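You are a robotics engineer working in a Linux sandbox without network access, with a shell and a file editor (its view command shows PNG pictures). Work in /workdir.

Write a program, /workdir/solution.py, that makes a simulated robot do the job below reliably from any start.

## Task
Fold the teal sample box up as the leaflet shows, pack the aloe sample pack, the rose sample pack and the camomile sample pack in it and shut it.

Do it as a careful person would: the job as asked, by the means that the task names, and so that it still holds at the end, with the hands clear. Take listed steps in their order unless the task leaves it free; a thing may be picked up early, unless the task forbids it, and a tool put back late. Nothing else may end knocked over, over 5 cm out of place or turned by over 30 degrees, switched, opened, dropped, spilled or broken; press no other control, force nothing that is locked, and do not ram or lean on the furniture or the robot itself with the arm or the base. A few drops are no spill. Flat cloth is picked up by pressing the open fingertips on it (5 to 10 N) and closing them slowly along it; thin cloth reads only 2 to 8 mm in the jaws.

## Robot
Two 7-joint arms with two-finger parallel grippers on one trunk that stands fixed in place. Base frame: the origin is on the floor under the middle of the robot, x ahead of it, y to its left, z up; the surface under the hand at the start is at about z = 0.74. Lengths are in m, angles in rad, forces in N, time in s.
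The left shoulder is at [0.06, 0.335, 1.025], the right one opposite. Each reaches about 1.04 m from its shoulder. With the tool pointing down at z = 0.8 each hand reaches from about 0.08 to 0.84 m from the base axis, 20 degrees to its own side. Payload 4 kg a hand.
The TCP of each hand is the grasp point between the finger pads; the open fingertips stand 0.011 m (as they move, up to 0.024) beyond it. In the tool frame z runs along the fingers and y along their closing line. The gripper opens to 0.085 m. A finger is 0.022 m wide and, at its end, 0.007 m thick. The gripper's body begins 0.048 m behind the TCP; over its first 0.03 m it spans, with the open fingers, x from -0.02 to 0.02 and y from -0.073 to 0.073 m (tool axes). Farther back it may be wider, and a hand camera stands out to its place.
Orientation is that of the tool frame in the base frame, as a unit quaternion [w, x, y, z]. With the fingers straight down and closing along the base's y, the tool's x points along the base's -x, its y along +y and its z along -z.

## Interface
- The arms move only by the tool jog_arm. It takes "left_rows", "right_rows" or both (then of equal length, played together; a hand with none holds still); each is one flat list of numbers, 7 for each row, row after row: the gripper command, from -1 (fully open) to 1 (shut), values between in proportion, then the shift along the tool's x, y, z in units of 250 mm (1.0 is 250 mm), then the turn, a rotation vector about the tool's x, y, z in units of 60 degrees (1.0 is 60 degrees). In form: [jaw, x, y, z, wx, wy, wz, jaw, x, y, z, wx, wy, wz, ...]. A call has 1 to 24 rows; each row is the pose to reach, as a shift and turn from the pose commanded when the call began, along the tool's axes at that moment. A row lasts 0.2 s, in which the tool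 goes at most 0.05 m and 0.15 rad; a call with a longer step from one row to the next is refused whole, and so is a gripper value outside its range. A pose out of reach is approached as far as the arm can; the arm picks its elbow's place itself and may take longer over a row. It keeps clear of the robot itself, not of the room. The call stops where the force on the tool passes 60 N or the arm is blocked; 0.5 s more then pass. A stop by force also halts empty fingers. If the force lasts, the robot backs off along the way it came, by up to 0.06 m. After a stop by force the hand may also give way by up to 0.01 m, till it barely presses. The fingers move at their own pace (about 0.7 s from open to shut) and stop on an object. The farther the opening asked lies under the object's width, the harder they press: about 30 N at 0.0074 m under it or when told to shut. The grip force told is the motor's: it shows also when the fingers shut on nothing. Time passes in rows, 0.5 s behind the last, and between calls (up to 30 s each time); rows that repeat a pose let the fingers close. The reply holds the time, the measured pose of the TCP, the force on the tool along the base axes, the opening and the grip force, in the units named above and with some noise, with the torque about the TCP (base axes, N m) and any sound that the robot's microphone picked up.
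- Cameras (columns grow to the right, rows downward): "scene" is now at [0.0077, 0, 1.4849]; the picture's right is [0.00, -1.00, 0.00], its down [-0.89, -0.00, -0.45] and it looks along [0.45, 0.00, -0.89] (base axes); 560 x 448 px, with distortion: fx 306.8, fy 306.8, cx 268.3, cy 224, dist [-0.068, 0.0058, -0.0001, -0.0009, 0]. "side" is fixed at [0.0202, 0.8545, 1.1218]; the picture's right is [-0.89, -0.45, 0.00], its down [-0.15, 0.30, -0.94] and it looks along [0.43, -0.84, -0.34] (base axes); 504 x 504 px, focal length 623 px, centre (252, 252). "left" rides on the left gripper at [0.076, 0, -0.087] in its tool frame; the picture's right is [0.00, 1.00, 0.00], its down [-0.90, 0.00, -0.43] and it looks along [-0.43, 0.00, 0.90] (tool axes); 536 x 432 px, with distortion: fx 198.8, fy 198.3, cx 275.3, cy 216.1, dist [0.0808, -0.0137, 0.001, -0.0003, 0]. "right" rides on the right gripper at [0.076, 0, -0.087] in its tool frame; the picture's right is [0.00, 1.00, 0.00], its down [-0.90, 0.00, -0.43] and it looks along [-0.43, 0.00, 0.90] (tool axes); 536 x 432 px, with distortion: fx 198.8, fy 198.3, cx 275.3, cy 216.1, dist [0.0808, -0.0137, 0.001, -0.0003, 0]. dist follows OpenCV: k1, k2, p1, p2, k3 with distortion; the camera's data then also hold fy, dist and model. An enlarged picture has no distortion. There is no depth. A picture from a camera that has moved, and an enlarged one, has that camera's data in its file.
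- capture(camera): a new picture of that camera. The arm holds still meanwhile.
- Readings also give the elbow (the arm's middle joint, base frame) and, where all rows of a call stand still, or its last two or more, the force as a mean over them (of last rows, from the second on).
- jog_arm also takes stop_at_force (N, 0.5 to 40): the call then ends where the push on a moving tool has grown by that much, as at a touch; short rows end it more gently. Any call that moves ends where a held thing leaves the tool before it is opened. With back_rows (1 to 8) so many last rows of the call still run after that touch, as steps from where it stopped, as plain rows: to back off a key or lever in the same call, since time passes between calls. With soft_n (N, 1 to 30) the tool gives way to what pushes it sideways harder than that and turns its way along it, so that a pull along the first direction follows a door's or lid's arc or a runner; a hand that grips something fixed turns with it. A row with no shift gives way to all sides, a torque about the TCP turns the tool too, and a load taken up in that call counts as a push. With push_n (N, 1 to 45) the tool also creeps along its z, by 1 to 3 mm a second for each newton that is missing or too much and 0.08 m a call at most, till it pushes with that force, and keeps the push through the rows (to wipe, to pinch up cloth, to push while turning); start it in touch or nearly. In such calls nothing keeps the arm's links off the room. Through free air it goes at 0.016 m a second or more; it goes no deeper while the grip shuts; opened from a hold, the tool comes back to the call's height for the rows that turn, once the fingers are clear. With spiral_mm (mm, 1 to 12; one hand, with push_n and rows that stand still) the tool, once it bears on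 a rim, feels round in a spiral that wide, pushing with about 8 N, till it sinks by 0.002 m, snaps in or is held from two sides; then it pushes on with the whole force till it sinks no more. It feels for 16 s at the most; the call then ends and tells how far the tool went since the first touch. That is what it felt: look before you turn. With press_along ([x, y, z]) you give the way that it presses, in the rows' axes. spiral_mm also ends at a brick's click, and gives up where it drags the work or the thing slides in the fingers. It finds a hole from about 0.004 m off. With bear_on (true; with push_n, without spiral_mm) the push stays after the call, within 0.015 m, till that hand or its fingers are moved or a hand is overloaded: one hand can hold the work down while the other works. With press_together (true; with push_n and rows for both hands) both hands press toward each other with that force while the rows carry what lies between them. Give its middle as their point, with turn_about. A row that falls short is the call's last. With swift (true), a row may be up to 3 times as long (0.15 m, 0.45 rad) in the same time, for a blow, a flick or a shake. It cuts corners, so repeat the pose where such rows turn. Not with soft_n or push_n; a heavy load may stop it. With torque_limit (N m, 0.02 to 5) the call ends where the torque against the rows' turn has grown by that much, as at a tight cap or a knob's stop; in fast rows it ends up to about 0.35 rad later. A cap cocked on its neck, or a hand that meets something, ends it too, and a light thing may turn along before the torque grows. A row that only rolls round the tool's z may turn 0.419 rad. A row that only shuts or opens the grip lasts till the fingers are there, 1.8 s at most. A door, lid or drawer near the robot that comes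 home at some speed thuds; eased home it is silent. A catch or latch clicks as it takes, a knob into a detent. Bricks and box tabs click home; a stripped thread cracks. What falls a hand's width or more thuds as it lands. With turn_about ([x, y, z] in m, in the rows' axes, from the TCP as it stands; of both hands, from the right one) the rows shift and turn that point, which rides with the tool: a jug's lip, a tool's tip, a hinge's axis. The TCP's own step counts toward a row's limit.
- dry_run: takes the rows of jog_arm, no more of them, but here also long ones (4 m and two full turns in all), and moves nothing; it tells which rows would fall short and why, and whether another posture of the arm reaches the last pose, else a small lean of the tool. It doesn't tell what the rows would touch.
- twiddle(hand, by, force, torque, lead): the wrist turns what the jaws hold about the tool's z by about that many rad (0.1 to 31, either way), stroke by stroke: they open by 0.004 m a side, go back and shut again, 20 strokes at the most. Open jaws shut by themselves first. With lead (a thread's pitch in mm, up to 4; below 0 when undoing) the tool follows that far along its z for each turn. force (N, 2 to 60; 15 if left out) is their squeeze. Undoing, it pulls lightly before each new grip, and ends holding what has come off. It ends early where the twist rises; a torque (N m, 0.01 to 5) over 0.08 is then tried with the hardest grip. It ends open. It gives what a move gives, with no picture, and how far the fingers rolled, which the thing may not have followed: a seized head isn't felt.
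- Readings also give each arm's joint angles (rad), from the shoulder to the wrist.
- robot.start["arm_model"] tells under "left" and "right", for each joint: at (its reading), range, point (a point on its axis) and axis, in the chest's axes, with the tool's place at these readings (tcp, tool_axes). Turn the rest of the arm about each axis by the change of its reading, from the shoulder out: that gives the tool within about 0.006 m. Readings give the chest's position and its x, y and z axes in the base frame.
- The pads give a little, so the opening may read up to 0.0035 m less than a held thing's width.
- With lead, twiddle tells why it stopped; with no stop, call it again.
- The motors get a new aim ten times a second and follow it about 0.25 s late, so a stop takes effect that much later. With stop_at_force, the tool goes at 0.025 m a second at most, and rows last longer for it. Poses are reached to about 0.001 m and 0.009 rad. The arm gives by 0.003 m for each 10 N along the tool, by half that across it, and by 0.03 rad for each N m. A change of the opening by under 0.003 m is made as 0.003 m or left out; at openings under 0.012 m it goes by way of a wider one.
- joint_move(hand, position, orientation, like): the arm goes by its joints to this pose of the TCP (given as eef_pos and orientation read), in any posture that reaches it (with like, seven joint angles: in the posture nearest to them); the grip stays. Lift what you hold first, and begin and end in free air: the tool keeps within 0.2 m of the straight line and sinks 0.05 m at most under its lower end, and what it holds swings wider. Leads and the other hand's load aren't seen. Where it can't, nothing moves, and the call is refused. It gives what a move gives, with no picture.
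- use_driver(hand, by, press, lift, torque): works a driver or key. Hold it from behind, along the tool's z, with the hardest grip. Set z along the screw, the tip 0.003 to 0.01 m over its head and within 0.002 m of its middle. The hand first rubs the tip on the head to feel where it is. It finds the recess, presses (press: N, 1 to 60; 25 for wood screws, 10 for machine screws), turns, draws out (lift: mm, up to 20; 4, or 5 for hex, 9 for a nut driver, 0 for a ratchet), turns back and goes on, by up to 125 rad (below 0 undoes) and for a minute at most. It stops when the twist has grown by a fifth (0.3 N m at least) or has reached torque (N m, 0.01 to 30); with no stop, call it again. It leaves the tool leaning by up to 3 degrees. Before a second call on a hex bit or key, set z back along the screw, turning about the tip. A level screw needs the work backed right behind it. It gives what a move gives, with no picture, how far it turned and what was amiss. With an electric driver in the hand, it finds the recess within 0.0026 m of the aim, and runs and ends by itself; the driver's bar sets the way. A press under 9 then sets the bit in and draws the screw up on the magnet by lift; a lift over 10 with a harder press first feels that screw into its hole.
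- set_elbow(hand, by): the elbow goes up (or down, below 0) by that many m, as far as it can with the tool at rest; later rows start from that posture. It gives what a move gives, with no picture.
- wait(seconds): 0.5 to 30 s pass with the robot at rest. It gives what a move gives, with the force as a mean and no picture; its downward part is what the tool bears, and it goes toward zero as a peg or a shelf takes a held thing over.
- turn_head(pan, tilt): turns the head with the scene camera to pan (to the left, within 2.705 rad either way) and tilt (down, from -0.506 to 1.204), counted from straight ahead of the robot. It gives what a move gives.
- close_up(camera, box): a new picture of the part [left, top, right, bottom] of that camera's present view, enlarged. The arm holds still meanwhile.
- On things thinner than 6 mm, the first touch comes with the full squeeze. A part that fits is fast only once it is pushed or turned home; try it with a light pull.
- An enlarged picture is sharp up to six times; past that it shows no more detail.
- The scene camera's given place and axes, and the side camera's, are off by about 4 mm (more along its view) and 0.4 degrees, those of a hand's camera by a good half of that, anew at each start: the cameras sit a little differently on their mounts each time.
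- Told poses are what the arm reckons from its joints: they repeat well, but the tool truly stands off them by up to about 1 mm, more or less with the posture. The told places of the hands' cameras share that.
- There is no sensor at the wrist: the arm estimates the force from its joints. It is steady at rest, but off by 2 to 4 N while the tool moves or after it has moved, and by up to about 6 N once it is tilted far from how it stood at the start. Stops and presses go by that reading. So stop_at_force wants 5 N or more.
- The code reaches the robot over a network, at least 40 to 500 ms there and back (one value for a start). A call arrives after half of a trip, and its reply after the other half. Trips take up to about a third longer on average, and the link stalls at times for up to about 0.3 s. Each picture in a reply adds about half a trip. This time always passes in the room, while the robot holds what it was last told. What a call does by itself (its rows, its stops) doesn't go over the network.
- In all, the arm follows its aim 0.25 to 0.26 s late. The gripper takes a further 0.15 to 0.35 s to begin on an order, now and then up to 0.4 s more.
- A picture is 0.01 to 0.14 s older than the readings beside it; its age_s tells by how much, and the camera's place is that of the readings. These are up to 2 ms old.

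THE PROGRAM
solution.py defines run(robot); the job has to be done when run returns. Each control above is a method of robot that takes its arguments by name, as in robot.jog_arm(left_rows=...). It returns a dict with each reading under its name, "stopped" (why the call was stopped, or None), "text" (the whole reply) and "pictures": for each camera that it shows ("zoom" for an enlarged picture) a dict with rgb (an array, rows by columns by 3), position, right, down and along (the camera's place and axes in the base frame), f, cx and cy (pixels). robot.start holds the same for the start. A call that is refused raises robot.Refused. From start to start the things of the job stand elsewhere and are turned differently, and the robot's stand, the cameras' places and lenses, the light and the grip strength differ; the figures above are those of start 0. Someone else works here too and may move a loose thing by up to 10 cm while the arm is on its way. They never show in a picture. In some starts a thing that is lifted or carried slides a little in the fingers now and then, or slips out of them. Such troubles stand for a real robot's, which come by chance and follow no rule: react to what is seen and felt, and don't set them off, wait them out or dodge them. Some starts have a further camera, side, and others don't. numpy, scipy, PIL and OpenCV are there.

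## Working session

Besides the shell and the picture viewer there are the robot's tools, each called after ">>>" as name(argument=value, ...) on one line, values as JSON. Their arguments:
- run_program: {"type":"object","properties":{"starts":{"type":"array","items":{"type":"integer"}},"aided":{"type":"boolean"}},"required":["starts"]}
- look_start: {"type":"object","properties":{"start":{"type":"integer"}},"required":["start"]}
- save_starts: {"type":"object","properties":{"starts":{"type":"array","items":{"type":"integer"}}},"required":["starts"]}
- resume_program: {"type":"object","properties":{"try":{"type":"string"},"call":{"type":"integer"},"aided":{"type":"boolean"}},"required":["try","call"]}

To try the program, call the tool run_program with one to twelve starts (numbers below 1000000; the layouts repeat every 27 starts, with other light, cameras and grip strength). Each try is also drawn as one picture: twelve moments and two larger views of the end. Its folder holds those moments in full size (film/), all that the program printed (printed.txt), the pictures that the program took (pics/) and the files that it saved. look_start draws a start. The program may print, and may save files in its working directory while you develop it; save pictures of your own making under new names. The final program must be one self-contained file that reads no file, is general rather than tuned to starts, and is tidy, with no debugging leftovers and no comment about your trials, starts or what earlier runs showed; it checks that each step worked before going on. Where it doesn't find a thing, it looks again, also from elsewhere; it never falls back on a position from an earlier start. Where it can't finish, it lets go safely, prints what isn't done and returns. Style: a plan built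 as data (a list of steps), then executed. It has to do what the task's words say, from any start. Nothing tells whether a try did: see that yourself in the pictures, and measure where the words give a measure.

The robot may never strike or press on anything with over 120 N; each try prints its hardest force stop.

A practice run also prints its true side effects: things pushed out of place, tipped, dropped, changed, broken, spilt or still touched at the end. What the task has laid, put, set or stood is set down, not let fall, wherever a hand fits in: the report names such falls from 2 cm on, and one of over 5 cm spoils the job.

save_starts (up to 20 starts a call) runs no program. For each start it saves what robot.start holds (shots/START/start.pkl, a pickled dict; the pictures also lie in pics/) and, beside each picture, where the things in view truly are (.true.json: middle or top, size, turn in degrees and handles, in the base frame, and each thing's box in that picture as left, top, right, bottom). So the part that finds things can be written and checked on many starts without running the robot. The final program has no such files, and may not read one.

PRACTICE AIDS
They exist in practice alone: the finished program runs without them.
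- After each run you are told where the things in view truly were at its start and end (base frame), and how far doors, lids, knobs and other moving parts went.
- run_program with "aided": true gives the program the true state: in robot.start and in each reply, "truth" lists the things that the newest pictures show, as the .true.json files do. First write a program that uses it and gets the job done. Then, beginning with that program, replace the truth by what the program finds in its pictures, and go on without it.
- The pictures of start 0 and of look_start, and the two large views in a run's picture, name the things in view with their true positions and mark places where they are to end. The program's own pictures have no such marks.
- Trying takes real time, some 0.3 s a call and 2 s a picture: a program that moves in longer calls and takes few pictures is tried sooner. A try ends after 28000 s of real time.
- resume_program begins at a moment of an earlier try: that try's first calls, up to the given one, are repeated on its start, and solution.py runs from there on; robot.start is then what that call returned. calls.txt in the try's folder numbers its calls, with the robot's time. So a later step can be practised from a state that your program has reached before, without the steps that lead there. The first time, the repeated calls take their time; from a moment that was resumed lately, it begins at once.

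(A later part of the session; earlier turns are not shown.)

```bash
cd /workdir && cat src/d_body.py src/e_pose.py src/f_cell.py src/g_hold.py
```

```text
def tool_pose(readings, hand):
    w, x, y, z = readings[hand + "_orientation"]
    return in_room(readings[hand + "_eef_pos"]), Rotation.from_quat([x, y, z, w]).as_matrix()


def robot_body(readings, camera):
    """Balls (centre, radius) that cover the arms, as far as they can get in this camera's way."""
    balls = []
    for hand in HANDS:
        tcp, turn = tool_pose(readings, hand)
        half = readings[hand + "_finger_gap"] * 500
        parts = [((0, s * y, z), r) for s in (-1, 1)
                 for y, z, r in ((half + 5, 8, 18), (half + 12, -18, 22), (half / 2 + 30, -42, 26), (42, -70, 32))]
        parts.append(((0, 0, -70), 38))
        if camera != hand:
            parts += [((80, y, -100), 30) for y in (-35, 0, 35)] + [((0, 0, z), 48) for z in range(-310, -100, 40)]
            elbow, wrist = in_room(readings[hand + "_elbow"]), tcp - 310 * turn[:, 2]
            shoulder = in_room((0.06, 0.335 if hand == "left" else -0.335, 1.025))
            balls += [(elbow + (end - elbow) * k / 10, 48) for end in (wrist, shoulder) for k in range(10)]
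        balls += [(tcp + turn @ centre, radius) for centre, radius in parts]
    return balls


# ---------------------------------------------------------------- hand poses

class Pose(namedtuple("Pose", "tcp turn jaw")):
    """A hand's grasp point, its orientation and the opening asked of it."""

    def shifted(self, x=0.0, y=0.0, z=0.0):
        return Pose(self.tcp + (x, y, z), self.turn, self.jaw)

    def turned(self, turn, pivot=(0, 0, 0)):
        return Pose(turn @ (self.tcp - pivot) + pivot, turn @ self.turn, self.jaw)

    def backed(self, distance):
        return self.shifted(*(-distance * self.turn[:, 2]))

    def opened(self, jaw):
        return Pose(self.tcp, self.turn, jaw)


def facing(azimuth, lean_x=0.0, lean_y=0.0):
    """Fingers down with the camera towards azimuth, then the wrist leant towards X and towards Y."""
    return rx(-lean_y) @ ry(lean_x) @ rz(azimuth) @ np.diag([1.0, -1.0, -1.0])


def tips(turn, point, gap=0.0, spot=(0, 0, 0)):
    """The pose that puts a spot, given from midway between the fingertips in tool axes, on the point."""
    length = 23.8 + np.sqrt(57.5 ** 2 - (gap / 2 - 5.7) ** 2) - np.sqrt(57.5 ** 2 - 5.7 ** 2)
    return Pose(np.array(point, float) - turn @ (np.array(spot, float) + (0, 0, length)), turn, gap)


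def finger(turn, point, gap, which):
    """The pose that puts the inner edge of one fingertip (which: its side along the tool's y) on the point."""
    return tips(turn, point, gap, (0, which * gap / 2, 0))


def pinch(turn, point, thickness=3.0):
    return tips(turn, point, thickness).opened(0)


def poke(turn, point, push):
    """The pose in which the shut fingers just touch a face at the point, pushing along its normal."""
    corners = np.array([(x, s * y, z) for x in (-11, 11) for s in (-1, 1) for y, z in ((7, 0), (13.5, -6))])
    push = np.array(push, float)
    return tips(turn, np.array(point, float) - push * (corners @ turn.T @ push).max())


def ramp(count, *spans):
    """count even steps through each of the spans together."""
    columns = [np.linspace(a, b, count) for a, b in spans]
    return list(zip(*columns)) if len(spans) > 1 else list(columns[0])


class ArmModel:
    """An arm's kinematics, to ask for postures with the elbow up and a little outward."""

    def __init__(self, start, hand):
        model = start["arm_model"][hand]
        self.zero, self.axes = np.array(model["at"]), unit(np.array(model["axis"]))
        self.points, self.tcp = np.array(model["point"]) * 1000, np.array(model["tcp"]) * 1000
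        self.tool = np.array(model["tool_axes"]).T
        self.chest = in_room(start["chest position"])
        self.outward = 1 if hand == "left" else -1

    def forward(self, joints):
        turn, shift, points, axes = np.eye(3), self.chest, [], []
        for point, axis, angle in zip(self.points, self.axes, np.degrees(joints - self.zero)):
            points.append(turn @ point + shift)
            axes.append(turn @ axis)
            turn = turn @ spin(axis, angle)
            shift = points[-1] - turn @ point
        return turn @ self.tcp + shift, turn @ self.tool, np.array(points), np.array(axes)

    def posture(self, pose, swivel=25):
        joints = np.array([0.2, 0.8, -0.6, 1.5, 0.5, 1.0, 0.0])
        for _ in range(80):
            tcp, turn, points, axes = self.forward(joints)
            reach = unit(pose.tcp - pose.turn[:, 2] * np.linalg.norm(tcp - points[5]) - points[1])
            level = unit(np.cross((0, 0, 1), reach))
            normal = level * self.outward * cos(swivel) - np.cross(reach, level) * sin(swivel)
            error = np.r_[pose.tcp - tcp, 300 * Rotation.from_matrix(pose.turn @ turn.T).as_rotvec(),
                          (points[1] - points[3]) @ normal]
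            if abs(error).max() < 0.3:
                break
            slopes = np.vstack([np.cross(axes, tcp - points).T, 300 * axes.T,
                                np.r_[np.cross(axes[:3], points[3] - points[:3]) @ normal, np.zeros(4)]])
            change = np.linalg.solve(slopes.T @ slopes + 200 * np.eye(7), slopes.T @ error)
            joints += change / max(1, abs(change).max() / 0.3)
        return (joints + np.pi) % (2 * np.pi) - np.pi


# ---------------------------------------------------------------- the robot and what it knows

class Cell:
    """The robot, the poses last asked of its hands, and the state of the card as last seen."""

    def __init__(self, robot):
        self.robot, self.readings = robot, dict(robot.start)
        self.models = {hand: ArmModel(robot.start, hand) for hand in HANDS}
        self.aims = {hand: Pose(*tool_pose(self.readings, hand), 85) for hand in HANDS}
        self.mounts = {camera: np.zeros(6) for camera in MOUNT_DOUBT}
        self.overview = self.view("scene", robot.start["pictures"]["scene"])
        self.card = dict.fromkeys([*PANELS, *PLACE], 0.0)
        self.springy = set()
        self.holds = dict.fromkeys(HANDS)
        self.bench_edge = None
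        self.packs = {}
        self.clicks = 0

    def to_room(self, pose):
        return pose.turned(rz(self.card["yaw"])).shifted(self.card["x"], self.card["y"])

    def to_box(self, pose):
        return pose.shifted(-self.card["x"], -self.card["y"]).turned(rz(-self.card["yaw"]))

    def room_point(self, point):
        return rz(self.card["yaw"]) @ np.array(point, float) + (self.card["x"], self.card["y"], 0)

    def aim(self, hand):
        return self.to_box(self.aims[hand])

    def gap(self, hand):
        return self.readings[hand + "_finger_gap"] * 1000

    def force(self, hand):
        return rz(-self.card["yaw"]) @ np.array(self.readings[hand + "_ft_force"])

    def note(self, reply, hands):
        """Takes in a move's reply; gives why the move ended early, or None."""
        self.readings.update(reply)
        self.clicks += sum(line.count("click") for line in reply["text"].splitlines() if line.startswith("heard"))
        reason = reply["stopped"] or next((line for line in reply["text"].splitlines() if "out of reach" in line), None)
        if reason:
            for hand in hands:
                self.aims[hand] = Pose(*tool_pose(reply, hand), self.aims[hand].jaw)
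        return reason

    def rows(self, ways, step):
        """Cuts the hands' ways (poses in the box frame, played together) into rows that the arms can follow."""
        rows, here = [], {hand: self.aims[hand] for hand in ways}
        for index in range(max(map(len, ways.values()))):
            there = {hand: self.to_room(way[min(index, len(way) - 1)]) for hand, way in ways.items()}
            legs = {hand: (there[hand].tcp - here[hand].tcp,
                           Rotation.from_matrix(here[hand].turn.T @ there[hand].turn).as_rotvec(degrees=True))
                    for hand in ways}
            count = 1 + int(max(max(np.linalg.norm(d) / step, np.linalg.norm(w) / 8) for d, w in legs.values()))
            rows += [{hand: Pose(here[hand].tcp + d * k / count, here[hand].turn @ spin(w, k / count), there[hand].jaw)
                      for hand, (d, w) in legs.items()} for k in range(1, count + 1)]
            here = there
        return rows

    def row_numbers(self, hand, pose):
        start = self.aims[hand]
        turn = Rotation.from_matrix(start.turn.T @ pose.turn).as_rotvec(degrees=True)
        return np.r_[np.clip(1 - pose.jaw / 42.5, -1, 1), (pose.tcp - start.tcp) @ start.turn / 250, turn / 60]

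    def go(self, step=45, **ways):
        """Moves one hand or both through poses in the box frame, by at most step in each row."""
        rows, resumed = self.rows(ways, step), 0
        while rows:
            batch = rows[:24]
            reply = self.robot.jog_arm(**{hand + "_rows": np.concatenate(
                [self.row_numbers(hand, row[hand]) for row in batch]).tolist() for hand in ways})
            self.aims.update(batch[-1])
            reason = self.note(reply, ways)
            if not reason:
                rows = rows[24:]
            elif "left the tool" in reason and resumed < 6:
                rest = rows[int((re.findall(r"row (\d+)", reason) or [1])[0]) - 1:]
                rows = self.rows({hand: [self.to_box(row[hand]) for row in rest] for hand in ways}, step)
                resumed += 1
            else:
                raise Failed(reason)

    def travel(self, hand, pose):
        """Goes through free air to a pose in the box frame, into a good posture."""
        pose = self.to_room(pose)
        x, y, z, w = Rotation.from_matrix(pose.turn).as_quat().tolist()
        reply = self.robot.joint_move(hand=hand, position=((pose.tcp + BENCH) / 1000).tolist(),
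                                      orientation=[w, x, y, z], like=self.models[hand].posture(pose).tolist())
        self.aims[hand] = pose.opened(self.aims[hand].jaw)
        reason = self.note(reply, [hand])
        if reason:
            raise Failed(reason)

    def view(self, camera, picture):
        return View(camera, picture, self.mounts, robot_body(self.readings, camera))

    def capture(self, camera):
        view = self.view(camera, self.robot.capture(camera=camera)["pictures"][camera])
        if camera == "scene":
            self.overview = view
        return view

    def close_up(self, points, margin):
        """An enlarged picture from the head of these points in the room, with a margin round them."""
        pixels, size = self.overview.project(points), self.overview.size
        extent = np.ptp(pixels, axis=0) + 2 * margin / self.overview.grain(points).mean()
        extent = size * np.clip((extent / size).max(), 1 / 6, 1)
        corner = np.clip((pixels.min(0) + pixels.max(0) - extent) / 2, 0, size - extent)
        reply = self.robot.close_up(camera="scene", box=np.r_[corner, corner + extent].astype(int).tolist())
        return self.view("scene", reply["pictures"]["zoom"])

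    def expect(self, folds, locked=False):
        """Notes fold angles that a move should have made; those that nothing locks are refined at each look."""
        self.card.update(folds)
        self.springy = self.springy - set(folds) if locked else self.springy | set(folds)

    def look(self):
        """Finds the box anew, first where it should be, then all round; gives how far off it was."""
        doubts = {**dict.fromkeys(PLACE, 30), **dict.fromkeys(sorted(self.springy), 5)}
        card, share = fit_card([self.close_up(corners(self.card), 25)], self.card, doubts)
        if share < 0.75:
            view = self.close_up(corners(self.card), 120)
            other, _ = fit_card([view], search_card(view, self.card, 160, range(-30, 31, 2)), doubts)
            other, other_share = fit_card([self.close_up(corners(other), 25)], other, doubts)
            if other_share > share:
                card, share = other, other_share
        if share < 0.45:
            raise Failed("the box is not to be seen as it should be")
        offset = np.linalg.norm(corners(card, ["floor"]) - corners(self.card, ["floor"]), axis=1).max()
        self.card = card
        return offset

    def measure(self, name, low, high):
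        """Measures one fold's angle, which lies between low and high."""
        view = self.close_up(swept(self.card, name, low, high), 20)
        self.expect({name: measure_fold(view, self.card, name, low, high)})
        return self.card[name]

    def approach(self, **ways):
        """Goes to poses clear of the box and looks; follows the box if it has been moved meanwhile."""
        self.go(**ways)
        for _ in range(4):
            if self.look() < 6:
                return
            self.go(**{hand: way[-1:] for hand, way in ways.items()})
        raise Failed("the box does not stay where it is")


# ---------------------------------------------------------------- holding and moving the box

DOWN = (0, 0, -1)
GRIPS = {
    "near wall": pinch(facing(90, 0, -10), (-SIDE_X, 0, 12)),
    "far wall": pinch(facing(-90, 0, 30), (SIDE_X, 40, 16)),
    "front wall": pinch(facing(0), (0, -83, 14), 10),
    "near wall's front end": pinch(facing(90, 0, -50), (-SIDE_X, -35, 30)),
}


def room_pose(c, x, y, z, turn):
    return c.to_box(Pose(np.array([x, y, z], float), turn, 85))


def shut_on_card(c, hand, what):
    c.go(**{hand: [c.aim(hand).opened(0)] * 3})
    if not 1.2 < c.gap(hand) < 13:
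        raise Failed(f"the {hand} hand has not got the {what}")


def take_hold(c, hand, what, jaw=40):
    """Pinches a wall from above, unless the hand has it already."""
    if c.holds[hand] == what and c.gap(hand) > 1.2:
        return
    release(c, hand)
    grip = GRIPS[what].opened(jaw)
    c.approach(**{hand: [grip.shifted(z=70)]})
    c.go(step=20, **{hand: [grip.shifted(z=55), grip]})
    c.holds[hand] = what
    shut_on_card(c, hand, what)


def hold_down(c, hand, turn, x, y, depth):
    """Pins the floor to the bench with shut fingers; depth is how far the arm is made to give."""
    release(c, hand)
    touch = poke(turn, (x, y, 2 * HALF), DOWN)
    c.approach(**{hand: [touch.shifted(z=80)]})
    c.go(**{hand: [touch.shifted(z=z) for z in (45, 15, 6, 0, -depth / 2, -depth)]})
    c.holds[hand] = "floor"
    if c.look() > 15:
        raise Failed("the box has been moved")


def release(c, hand):
    if c.holds[hand]:
        pose = c.aim(hand) if c.holds[hand] == "floor" else c.aim(hand).opened(36)
        c.go(**{hand: [pose, pose, pose.shifted(z=30), pose.shifted(z=95)]})
        c.holds[hand] = None


def carry(c, hand, x, y):
    """Slides the box, held by a wall, to a place in the room."""
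    shift = rz(-c.card["yaw"]) @ (x - c.card["x"], y - c.card["y"], 0)
    if np.linalg.norm(shift) > 10:
        grip = c.aim(hand)
        c.go(step=12, **{hand: [grip.shifted(z=2), grip.shifted(*shift).shifted(z=2), grip.shifted(*shift)]})
        c.card.update(x=x, y=y)
        c.look()


def working_y(c, x, lanes):
    """The y at which the box suits both arms and leaves the lanes (half width, length) before it free of packs."""
    needs = [pack.outline[:, 1].max() + length for pack in c.packs.values() for half, length in lanes
             if pack.outline[:, 0].min() < x + half and pack.outline[:, 0].max() > x - half]
    return min(max([120] + needs), 260)


# ---------------------------------------------------------------- finding things

def find_packs(c):
    middle = c.room_point((0, -280, 0))
    view = c.close_up(middle + np.array([(x, y, 0) for x in (-230, 230) for y in (-200, 200)]), 10)
    for name in PACK_HUES:
        pack = find_pack(view, name, middle, 330)
        if pack:
            c.packs[name] = pack


def survey(c, attempt):
    """Finds the blank. Two opposite views from the left hand fix its place, and that trues up the head's camera."""
    c.note(c.robot.turn_head(pan=(0.15, 0.4, -0.15, 0.15)[attempt], tilt=1.05), [])
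    c.card = search_card(c.capture("scene"), dict(c.card, x=480, y=100, yaw=0), 320, range(-60, 61, 2))
    x, y = c.card["x"], c.card["y"]
    c.travel("right", room_pose(c, 420, -300, 290, facing(90)))
    c.travel("left", room_pose(c, x, y + 210, 290, facing(-105)))
    views = []
    for way in ([room_pose(c, x + 20, y + 210, 190, facing(-105))],
                [room_pose(c, x, y + 100, 190, facing(-15)), room_pose(c, x - 30, y - 30, 190, facing(75))]):
        c.go(left=way)
        views.append(c.capture("left"))
    c.go(left=[room_pose(c, x, y + 330, 190, facing(0, 0, 15))], right=[room_pose(c, x - 30, y - 210, 190, facing(90, 0, -20))])
    views += [c.capture("right"), c.close_up(corners(c.card), 30)]
    c.mounts.update({camera: np.zeros(6) for camera in c.mounts})
    card, share = fit_card(views, c.card, dict.fromkeys(PLACE, 50), (18, 10, 5, 2), calibrate=True)
    if share < 0.65:
        raise Failed("the pictures do not agree on a flat blank")
    c.card, c.bench_edge = card, find_bench_edge(views[:3], card)
    find_packs(c)


def surveyed(c):
    return c.bench_edge is not None
```

```bash
cd /workdir && cat src/h_fold.py src/i_lid.py
```

```text
# ---------------------------------------------------------------- the side walls

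BLANK_X, OVERHANG = 150.5, 12.0


def overhang(c):
    x, angle = c.bench_edge
    return -(c.room_point((-BLANK_X, 0, 0)) - (x, 0, 0)) @ (cos(angle), sin(angle), 0)


def drag(c, x, y, yaw, slack):
    """Draws the blank along under both hands' fingertips, making up for what they slip."""
    for _ in range(5):
        shift, turn = rz(-c.card["yaw"]) @ (x - c.card["x"], y - c.card["y"], 0), yaw - c.card["yaw"]
        if max(abs(shift[0]), abs(shift[1]) / 4, abs(turn)) < slack:
            return
        if any(not -60 < c.aim(hand).tcp[0] < 90 for hand in HANDS):
            raise Failed("the fingers slip on the blank")
        c.go(step=15, **{hand: [c.aim(hand).turned(rz(turn * k)).shifted(*shift * k) for k in ramp(4, (0.25, 1))]
                         for hand in HANDS})
        c.card.update(x=x, y=y, yaw=yaw)
        c.look()


def slide_to_edge(c, attempt):
    """Squares the blank to the bench with its near side just over the edge, where a finger gets under it."""
    touches = {"left": poke(facing(0, 0, 15), (30, 200, 2 * HALF), DOWN),
               "right": poke(facing(90, 0, -20), (30, -40, 2 * HALF), DOWN)}
    c.approach(**{hand: [touch.shifted(z=40)] for hand, touch in touches.items()})
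    c.go(**{hand: [touch.shifted(z=z) for z in (15, 5, 0, -6)] for hand, touch in touches.items()})
    edge, yaw = c.bench_edge
    y = working_y(c, edge + BLANK_X - OVERHANG, ((110, 240), (160, 165)))
    x, aside = edge + (BLANK_X - OVERHANG - y * sin(yaw)) / cos(yaw), max(y, c.card["y"])
    drag(c, c.card["x"], aside, c.card["yaw"], 6)
    drag(c, x, aside, yaw, 20)
    drag(c, x, y, yaw, 1.2)
    c.go(**{hand: [c.aim(hand).shifted(z=10), c.aim(hand).shifted(z=90)] for hand in HANDS})


def at_edge(c):
    c.look()
    return abs(overhang(c) - OVERHANG) < 3 and abs(c.card["yaw"] - c.bench_edge[1]) < 4


def side_face(turn, s, angle):
    point = (s * (SIDE_X + 40 * cos(angle) + HALF * sin(angle)), 0, HALF + 40 * sin(angle) - HALF * cos(angle))
    return poke(turn, point, (-s * sin(angle), 0, cos(angle)))


def crease_side(c, hand, turn, side, first, attempt):
    """Presses a side far past upright and holds it there, so that it springs back to upright."""
    last = 158 + 4 * attempt
    angles = ramp(10, (first, 140)) + ramp(4, (144, last)) + [last] * 18 + ramp(6, (150, 70))
    way = [side_face(turn, SIDES[side], angle) for angle in angles]
    c.go(**{hand: way + [way[-1].shifted(z=60)]})
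    c.expect({f"{side} side": 85, f"{side} front ear": -12, f"{side} back ear": -12})


def raise_near_side(c, attempt):
    def hook(x, z, lean=15, gap=85):
        return finger(facing(90, -lean), (x, 0, z), gap, -1)

    flat = c.card["near side"] < 35
    if flat and abs(overhang(c) - OVERHANG) > 3:
        release(c, "left")
        slide_to_edge(c, attempt)
    hold_down(c, "left", facing(0, 10, 10), 60, 0, 12)
    if flat:
        if abs(overhang(c) - OVERHANG) > 4:
            raise Failed("the blank no longer lies at the bench's edge")
        c.go(right=[hook(-154, 90), hook(-154, 15), hook(-153.5, 5), hook(-151.5, -5), hook(-149, -15)])
        c.go(step=5, right=[hook(9 - SIDE_X - 49 * cos(a), 49 * sin(a) - 15) for a in ramp(11, (0, 50))]
             + [hook(-112, 28, 10, 50), hook(-96, 33, 10, 35), hook(-88, 33, 10, 35)])
        c.go(right=[hook(-135, 33, 10, 35), hook(-135, 70, 10, 35)])
        c.expect({"near side": 55})
    turn = facing(90, -12)
    c.approach(right=[tips(turn, (-165, 0, 70))])
    c.go(right=[tips(turn, (-165, 0, 20))])
    crease_side(c, "right", turn, "near", 50, attempt)


def raise_far_side(c, attempt):
    """The right hand tilts the blank up and sets the far side's edge down on the left hand's slanted fingers."""
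    def wedge(x, z):
        return tips(facing(0, 15), (x, 0, z), 0, (-11, 0, 0))

    def brace(gap, z):
        return finger(facing(90), (-103.5, 0, z), gap, -1)

    release(c, "left")
    c.go(left=[wedge(156, 80)])
    take_hold(c, "right", "near wall")
    c.look()
    c.go(left=[wedge(156, 30), wedge(156, 8)])
    if c.card["far side"] < 25:
        tilts = [c.aim("right").turned(rx(-a), (0, 300, 0)) for a in range(9)]
        c.go(right=tilts[::2])
        c.go(step=5, left=[wedge(142, 8)])
        c.go(right=tilts[::-1], left=[wedge(x, 8) for x in ramp(9, (142, 140))])
    c.holds["right"] = None
    c.go(right=[brace(gap, 14) for gap in ramp(14, (8, 60)) + [60]])
    c.go(step=5, left=[wedge(136, 8)])
    c.go(right=[brace(60, z) for z in ramp(8, (14, -12))], left=[wedge(x, 8) for x in ramp(8, (136, 128))])
    c.go(step=3, left=[wedge(SIDE_X + 49 * cos(a) - 15, 49 * sin(a) - 16) for a in ramp(6, (30, 55))])
    c.expect({"far side": 62})
    c.look()
    if c.measure("far side", 35, 100) > 45:
        crease_side(c, "left", facing(0), "far", 80, attempt)
    else:
        c.go(left=[wedge(150, 30), wedge(150, 90)])
    c.go(right=[brace(60, 14), brace(60, 14).shifted(-15), brace(60, 100).shifted(-15)])


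def side_stands(c, side):
    angle = c.measure(f"{side} side", 0, 115)
    c.look()
    return angle > 60 and c.measure(f"{side} side", 55, 115) > 79


# ---------------------------------------------------------------- the ears

def fold_ear(c, attempt, side, end):
    s, name = SIDES[side], f"{side} {end} ear"
    if end == "front":
        hand, toward, turn, last, dwell = "right", -1, facing(90, 0, -12), 155 + 8 * attempt, 5
        if c.holds["left"] != "floor":
            c.go(right=[tips(turn, (-100, -120, 120))])
            hold_down(c, "left", facing(0, 5, 25), 10, 60, 8)
    else:
        lean = np.clip((440 - c.card["x"]) / 4, 0, 15) if side == "near" else 0
        hand, toward, turn, last, dwell = "left", 1, facing(0, lean, 20), 168 + 7 * attempt, 15 + 10 * attempt
        take_hold(c, "right", "front wall")

    def behind(angle):
        push, along = np.array([-s * cos(angle), -toward * sin(angle), 0]), np.array([-s * sin(angle), toward * cos(angle), 0])
        return tips(turn, (s * SIDE_X, toward * EAR_Y, 22) + 41 * along - push * (HALF + 11 * abs(push @ turn[:, :2]).sum()))

    first = min(c.measure(name, -50, 110), 70) - 28
    angles = ramp(18, (first, last)) + [last] * dwell + ramp(8, (last, 50))
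    c.go(**{hand: [behind(first).shifted(z=65)] + [behind(a) for a in angles] + [behind(50).shifted(z=65)]})
    c.expect({name: 80 if end == "front" else 95})


def ear_stays(c, side, end):
    c.look()
    return c.measure(f"{side} {end} ear", -40, 130) > (68 if end == "front" else 89)


# ---------------------------------------------------------------- the front wall

def on_inner_wall(front, top, inner, distance):
    """A point on the inner wall's outer face, this far from its hinge, at these three fold angles."""
    angles, lengths = np.cumsum([front, top, inner]), np.array([48.9, 6.8, distance])
    return (0, FRONT_Y - lengths @ cos(angles) - HALF * sin(angles[2]), HALF + lengths @ sin(angles) - HALF * cos(angles[2]))


def raise_front_wall(c):
    """The left hand tilts the box, the right gets under the front strip, raises it and rolls its end over."""
    def under(point, depth=0):
        return tips(facing(90, 0, -40), point, 0, (11, 0, -depth))

    def roll(front, top, inner, azimuth=0, lean=0, distance=28):
        angle = front + top + inner
        return poke(facing(azimuth, 0, -lean), on_inner_wall(front, top, inner, distance), (0, sin(angle), cos(angle)))

    tilts = [c.aim("left").turned(rx(-a), (0, 339, 0)) for a in ramp(6, (5, -0.3))]
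    c.go(left=tilts[::-1], right=[under((0, -207, 110))])
    c.go(right=[under((0, y, 36)) for y in ramp(6, (-207, -180))])
    c.go(left=tilts, right=[under(on_inner_wall(a, 5, 4, 47), 15) for a in ramp(8, (26, 45))])
    c.go(right=[roll(a, 6, 5, azimuth, lean, 32) for a, azimuth, lean in ramp(12, (50, 92), (90, 0), (40, 30))])
    c.expect({"front wall": 88, "wall top": 6, "inner wall": 5, "near front ear": 90, "far front ear": 90})
    c.look()
    c.go(right=[roll(92, top, inner, 0, lean) for top, inner, lean in ramp(10, (10, 55), (6, 15), (30, 0))]
         + [roll(91, top, 15) for top in (60, 70, 80, 90)] + [roll(90, 90, inner) for inner in (22, 28, 40, 52, 64, 64, 64, 64)])
    c.go(step=15, right=[c.aim("right").shifted(0, y, z) for y, z in ((-8, 30), (-45, 62), (-90, 80))])
    c.expect({"front wall": 45, "wall top": 40, "inner wall": 25})


def stand_front_wall(c, attempt):
    take_hold(c, "left", "far wall", 45)
    x = max(c.card["x"], 400)
    carry(c, "left", x, max(c.card["y"], working_y(c, x, ((110, 240), (160, 120)))))
    raise_front_wall(c)


def front_wall_raised(c):
    return c.measure("front wall", 0, 100) > 22


def tuck_inner_wall(c, attempt):
    """One finger stands the front wall up while the other turns the inner wall down inside it."""
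    def astride(y, z, lean, gap):
        return finger(facing(0, 0, -lean), (0, y, z), gap, 1)

    def turning(slope):
        part = (21 - slope) / 111
        lean, width = 39 * (1 - part), 8.3 + 27 * cos(slope) - HALF * sin(slope)
        height = 50.4 + 27 * sin(slope) + HALF * cos(slope) - width * sin(lean) / cos(lean)
        return astride(-83 - 2 * part, height, lean, width / cos(lean))

    take_hold(c, "left", "far wall", 45)
    c.clicks = 0
    c.go(right=[astride(-165, 110, 58, 42), astride(-150, 45, 58, 42)])
    c.go(step=8, right=[astride(-118, 28, 58, 42), astride(-95, 35, 58, 42), astride(-83, 36, 52, 42)])
    c.go(right=[turning(slope) for slope in ramp(22, (21, -75))])
    c.go(step=6, right=[astride(-88, 22, 0, 29)] * 2 + [astride(-88, 8, 0, 29)])
    c.go(right=[astride(-87, 8, 0, gap) for gap in (26, 23, 20, 17)] + [astride(-87, 7, 0, 10).opened(0)] * 3)
    c.holds["right"] = "front wall"
    if c.gap("right") > 11:
        release(c, "right")


def inner_wall_tucked(c):
    return c.holds["right"] == "front wall" and 6 < c.gap("right") < 11


def seat_tabs(c, attempt):
    """Presses on the wall's top, harder each time, till both tabs have clicked into the floor."""
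    release(c, "right")
    for x, depth in ((0, 12), (0, 18), (-50, 15), (30, 22), (-50, 22)):
        above = tips(facing(0), (x, -82, 64))
        c.go(right=[above.shifted(z=20), above, above])
        c.go(step=4, right=[above.shifted(z=-12 - depth)] * 2 + [above])
        if c.clicks >= 2:
            break
    c.expect(dict.fromkeys(["front wall", "wall top", "inner wall", "near side", "far side",
                            "near front ear", "far front ear"], 90), locked=True)
    release(c, "left")
    c.go(left=[tips(facing(0, 0, 20), (0, 150, 120))])


def tabs_seated(c):
    stands = c.clicks >= 2 or c.measure("front wall", 30, 100) > 84
    if stands:
        c.expect({"front wall": 90}, locked=True)
    return stands


def make_room(c, attempt):
    """Draws the box towards the packs, so that the left arm has room beyond the lid."""
    find_packs(c)
    take_hold(c, "right", "front wall")
    carry(c, "right", c.card["x"], min(c.card["y"], working_y(c, c.card["x"], ((140, 135),))))


def front_wall_held(c):
    return c.holds["right"] == "front wall" and 6 < c.gap("right") < 11


# ---------------------------------------------------------------- the back wall, the wings and the flap

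LEVEL = facing(0, 0, 90)
LID_SLOPE = 36


def with_lid(pose, back, tilt=0.0):
    """A pose given on the flat blank, carried along as the back wall folds and the box tilts on its front edge."""
    return pose.turned(rx(back), (0, BACK_Y, HALF)).turned(rx(tilt), (0, -88, 0))


def swing_lid_up(c, hold):
    """Tilts the box till the flap is in the air, takes it, and folds the back wall up while the box comes down."""
    take_hold(c, "right", "front wall")
    wall, back = c.aim("right"), c.card["back wall"] - 3
    tilt = max(0, 25 - back)
    c.go(left=[tips(facing(0, 0, 45), (0, 360, 270), 85)])
    c.go(right=[with_lid(wall, 0, a) for a in ramp(8, (0, tilt))], left=[with_lid(hold.opened(85).backed(55), back, tilt)])
    c.go(step=15, left=[with_lid(hold.opened(85), back, tilt)])
    try:
        shut_on_card(c, "left", "flap")
    except Failed:
        c.go(left=[c.aim("left").opened(85)] * 2 + [c.aim("left").opened(85).backed(60)])
        c.go(right=[with_lid(wall, 0, a) for a in ramp(8, (tilt, 0))])
        raise
    c.go(right=[with_lid(wall, 0, a) for a in ramp(12, (tilt, 0))],
         left=[with_lid(hold, b, a) for b, a in ramp(12, (back, 55), (tilt, 0))])
    c.go(left=[with_lid(hold, b) for b in ramp(9, (55, 98)) + [98] * 12])


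def raise_back_wall(c, attempt):
    hold = pinch(LEVEL, (0, 312, HALF))
    swing_lid_up(c, hold)
    c.go(left=[with_lid(hold, b) for b in ramp(10, (98, 46))])
    free = with_lid(hold, 46).opened(70)
    c.go(left=[free] * 3 + [free.backed(65)])
    c.expect({"back wall": LID_SLOPE})


def back_wall_raised(c):
    raised = c.measure("back wall", 0, 70) > 15
    c.look()
    return raised


def twist_wing(c, attempt, side):
    """Takes a wing from its front edge and turns it up about its crease."""
    s, back = SIDES[side], c.card["back wall"]
    take_hold(c, "right", "front wall")
    wall, tilt = c.aim("right"), max(0, LID_SLOPE - 6 - back)
    hold, first = pinch(facing(90 - 90 * s, 0, 90), (s * 126, 264, HALF)), c.card[f"{side} wing"]

    def twisted(pose, angle):
        return with_lid(pose.turned(ry(-s * angle), (s * WING_X, 0, HALF)), back, tilt)

    c.go(left=[with_lid(tips(facing(-90, 0, 80), (s * 60, 375, 30), 70), back, tilt),
               twisted(hold.opened(70).backed(85), first)])
    if tilt:
        c.go(right=[with_lid(wall, 0, a) for a in ramp(8, (0, tilt))])
    c.go(step=15, left=[twisted(hold.opened(70), first)] + [twisted(hold, first)] * 3)
    c.go(left=[twisted(hold, a) for a in ramp(15, (first, 110)) + [110] * 8 + ramp(8, (110, 62))])
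    c.go(left=[twisted(hold.opened(25), 62)] * 2 + [twisted(hold.opened(25).backed(96), 62)])
    if tilt:
        c.go(right=[with_lid(wall, 0, a) for a in ramp(8, (tilt, 0))])
    c.expect({f"{side} wing": 60})


def wing_raised(c, side):
    return c.measure(f"{side} wing", 0, 120) > 40


def crease_wing(c, attempt, side):
    """One finger holds the lid on the bench while the other lays the wing right over, so that it stays upright."""
    s, back = SIDES[side], c.card["back wall"] + 4

    def astride(x, z, lean=None):
        turn = facing(-90, -s * (lean or heading(x - 40, z - 4)))
        return finger(turn, (s * x, 235, z), min(85, np.hypot(x - 40, z - 4)), -s)

    def laying(angle, lean=None):
        return astride(WING_X + 31 * cos(angle) + HALF * sin(angle), HALF + 31 * sin(angle) - HALF * cos(angle), lean)

    def riding(b):
        return astride(124, 22).shifted(0, 158 * (cos(b) - 1), 158 * sin(b))

    take_hold(c, "right", "front wall")
    last = 173 + 3 * attempt
    c.go(left=[riding(back).shifted(z=80)] + [riding(b) for b in ramp(10, (back, 0))])
    c.go(left=[laying(a) for a in ramp(8, (60, 120))]
         + [laying(a, 28) for a in ramp(6, (128, last)) + [last] * (18 + 12 * attempt) + ramp(3, (160, 120))]
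         + [laying(a) for a in ramp(4, (105, 60))] + [riding(0), riding(0).shifted(z=90)])
    c.expect({f"{side} wing": 92, "back wall": 1})


def wing_stands(c, side):
    c.measure("back wall", 0, 30)
    c.look()
    return c.measure(f"{side} wing", 40, 125) > 88


def fold_flap(c, attempt):
    hold = pinch(LEVEL, (0, 316, HALF))

    def bent(angle):
        return hold.turned(rx(angle), (0, FLAP_Y, HALF))

    swing_lid_up(c, bent(c.card["flap"]))
    c.go(left=[with_lid(bent(a), b) for a, b in ramp(14, (c.card["flap"], 97), (98, 30)) + [(97, 30)] * 6
               + ramp(6, (90, 48), (32, LID_SLOPE))])
    free = c.aim("left").opened(40)
    c.go(left=[free, free, free.backed(60), tips(facing(0, 0, 50), (0, 360, 220))])
    c.expect({"back wall": LID_SLOPE, "flap": 50})


def flap_folded(c):
    return back_wall_raised(c) and c.measure("flap", 0, 100) > 30
```

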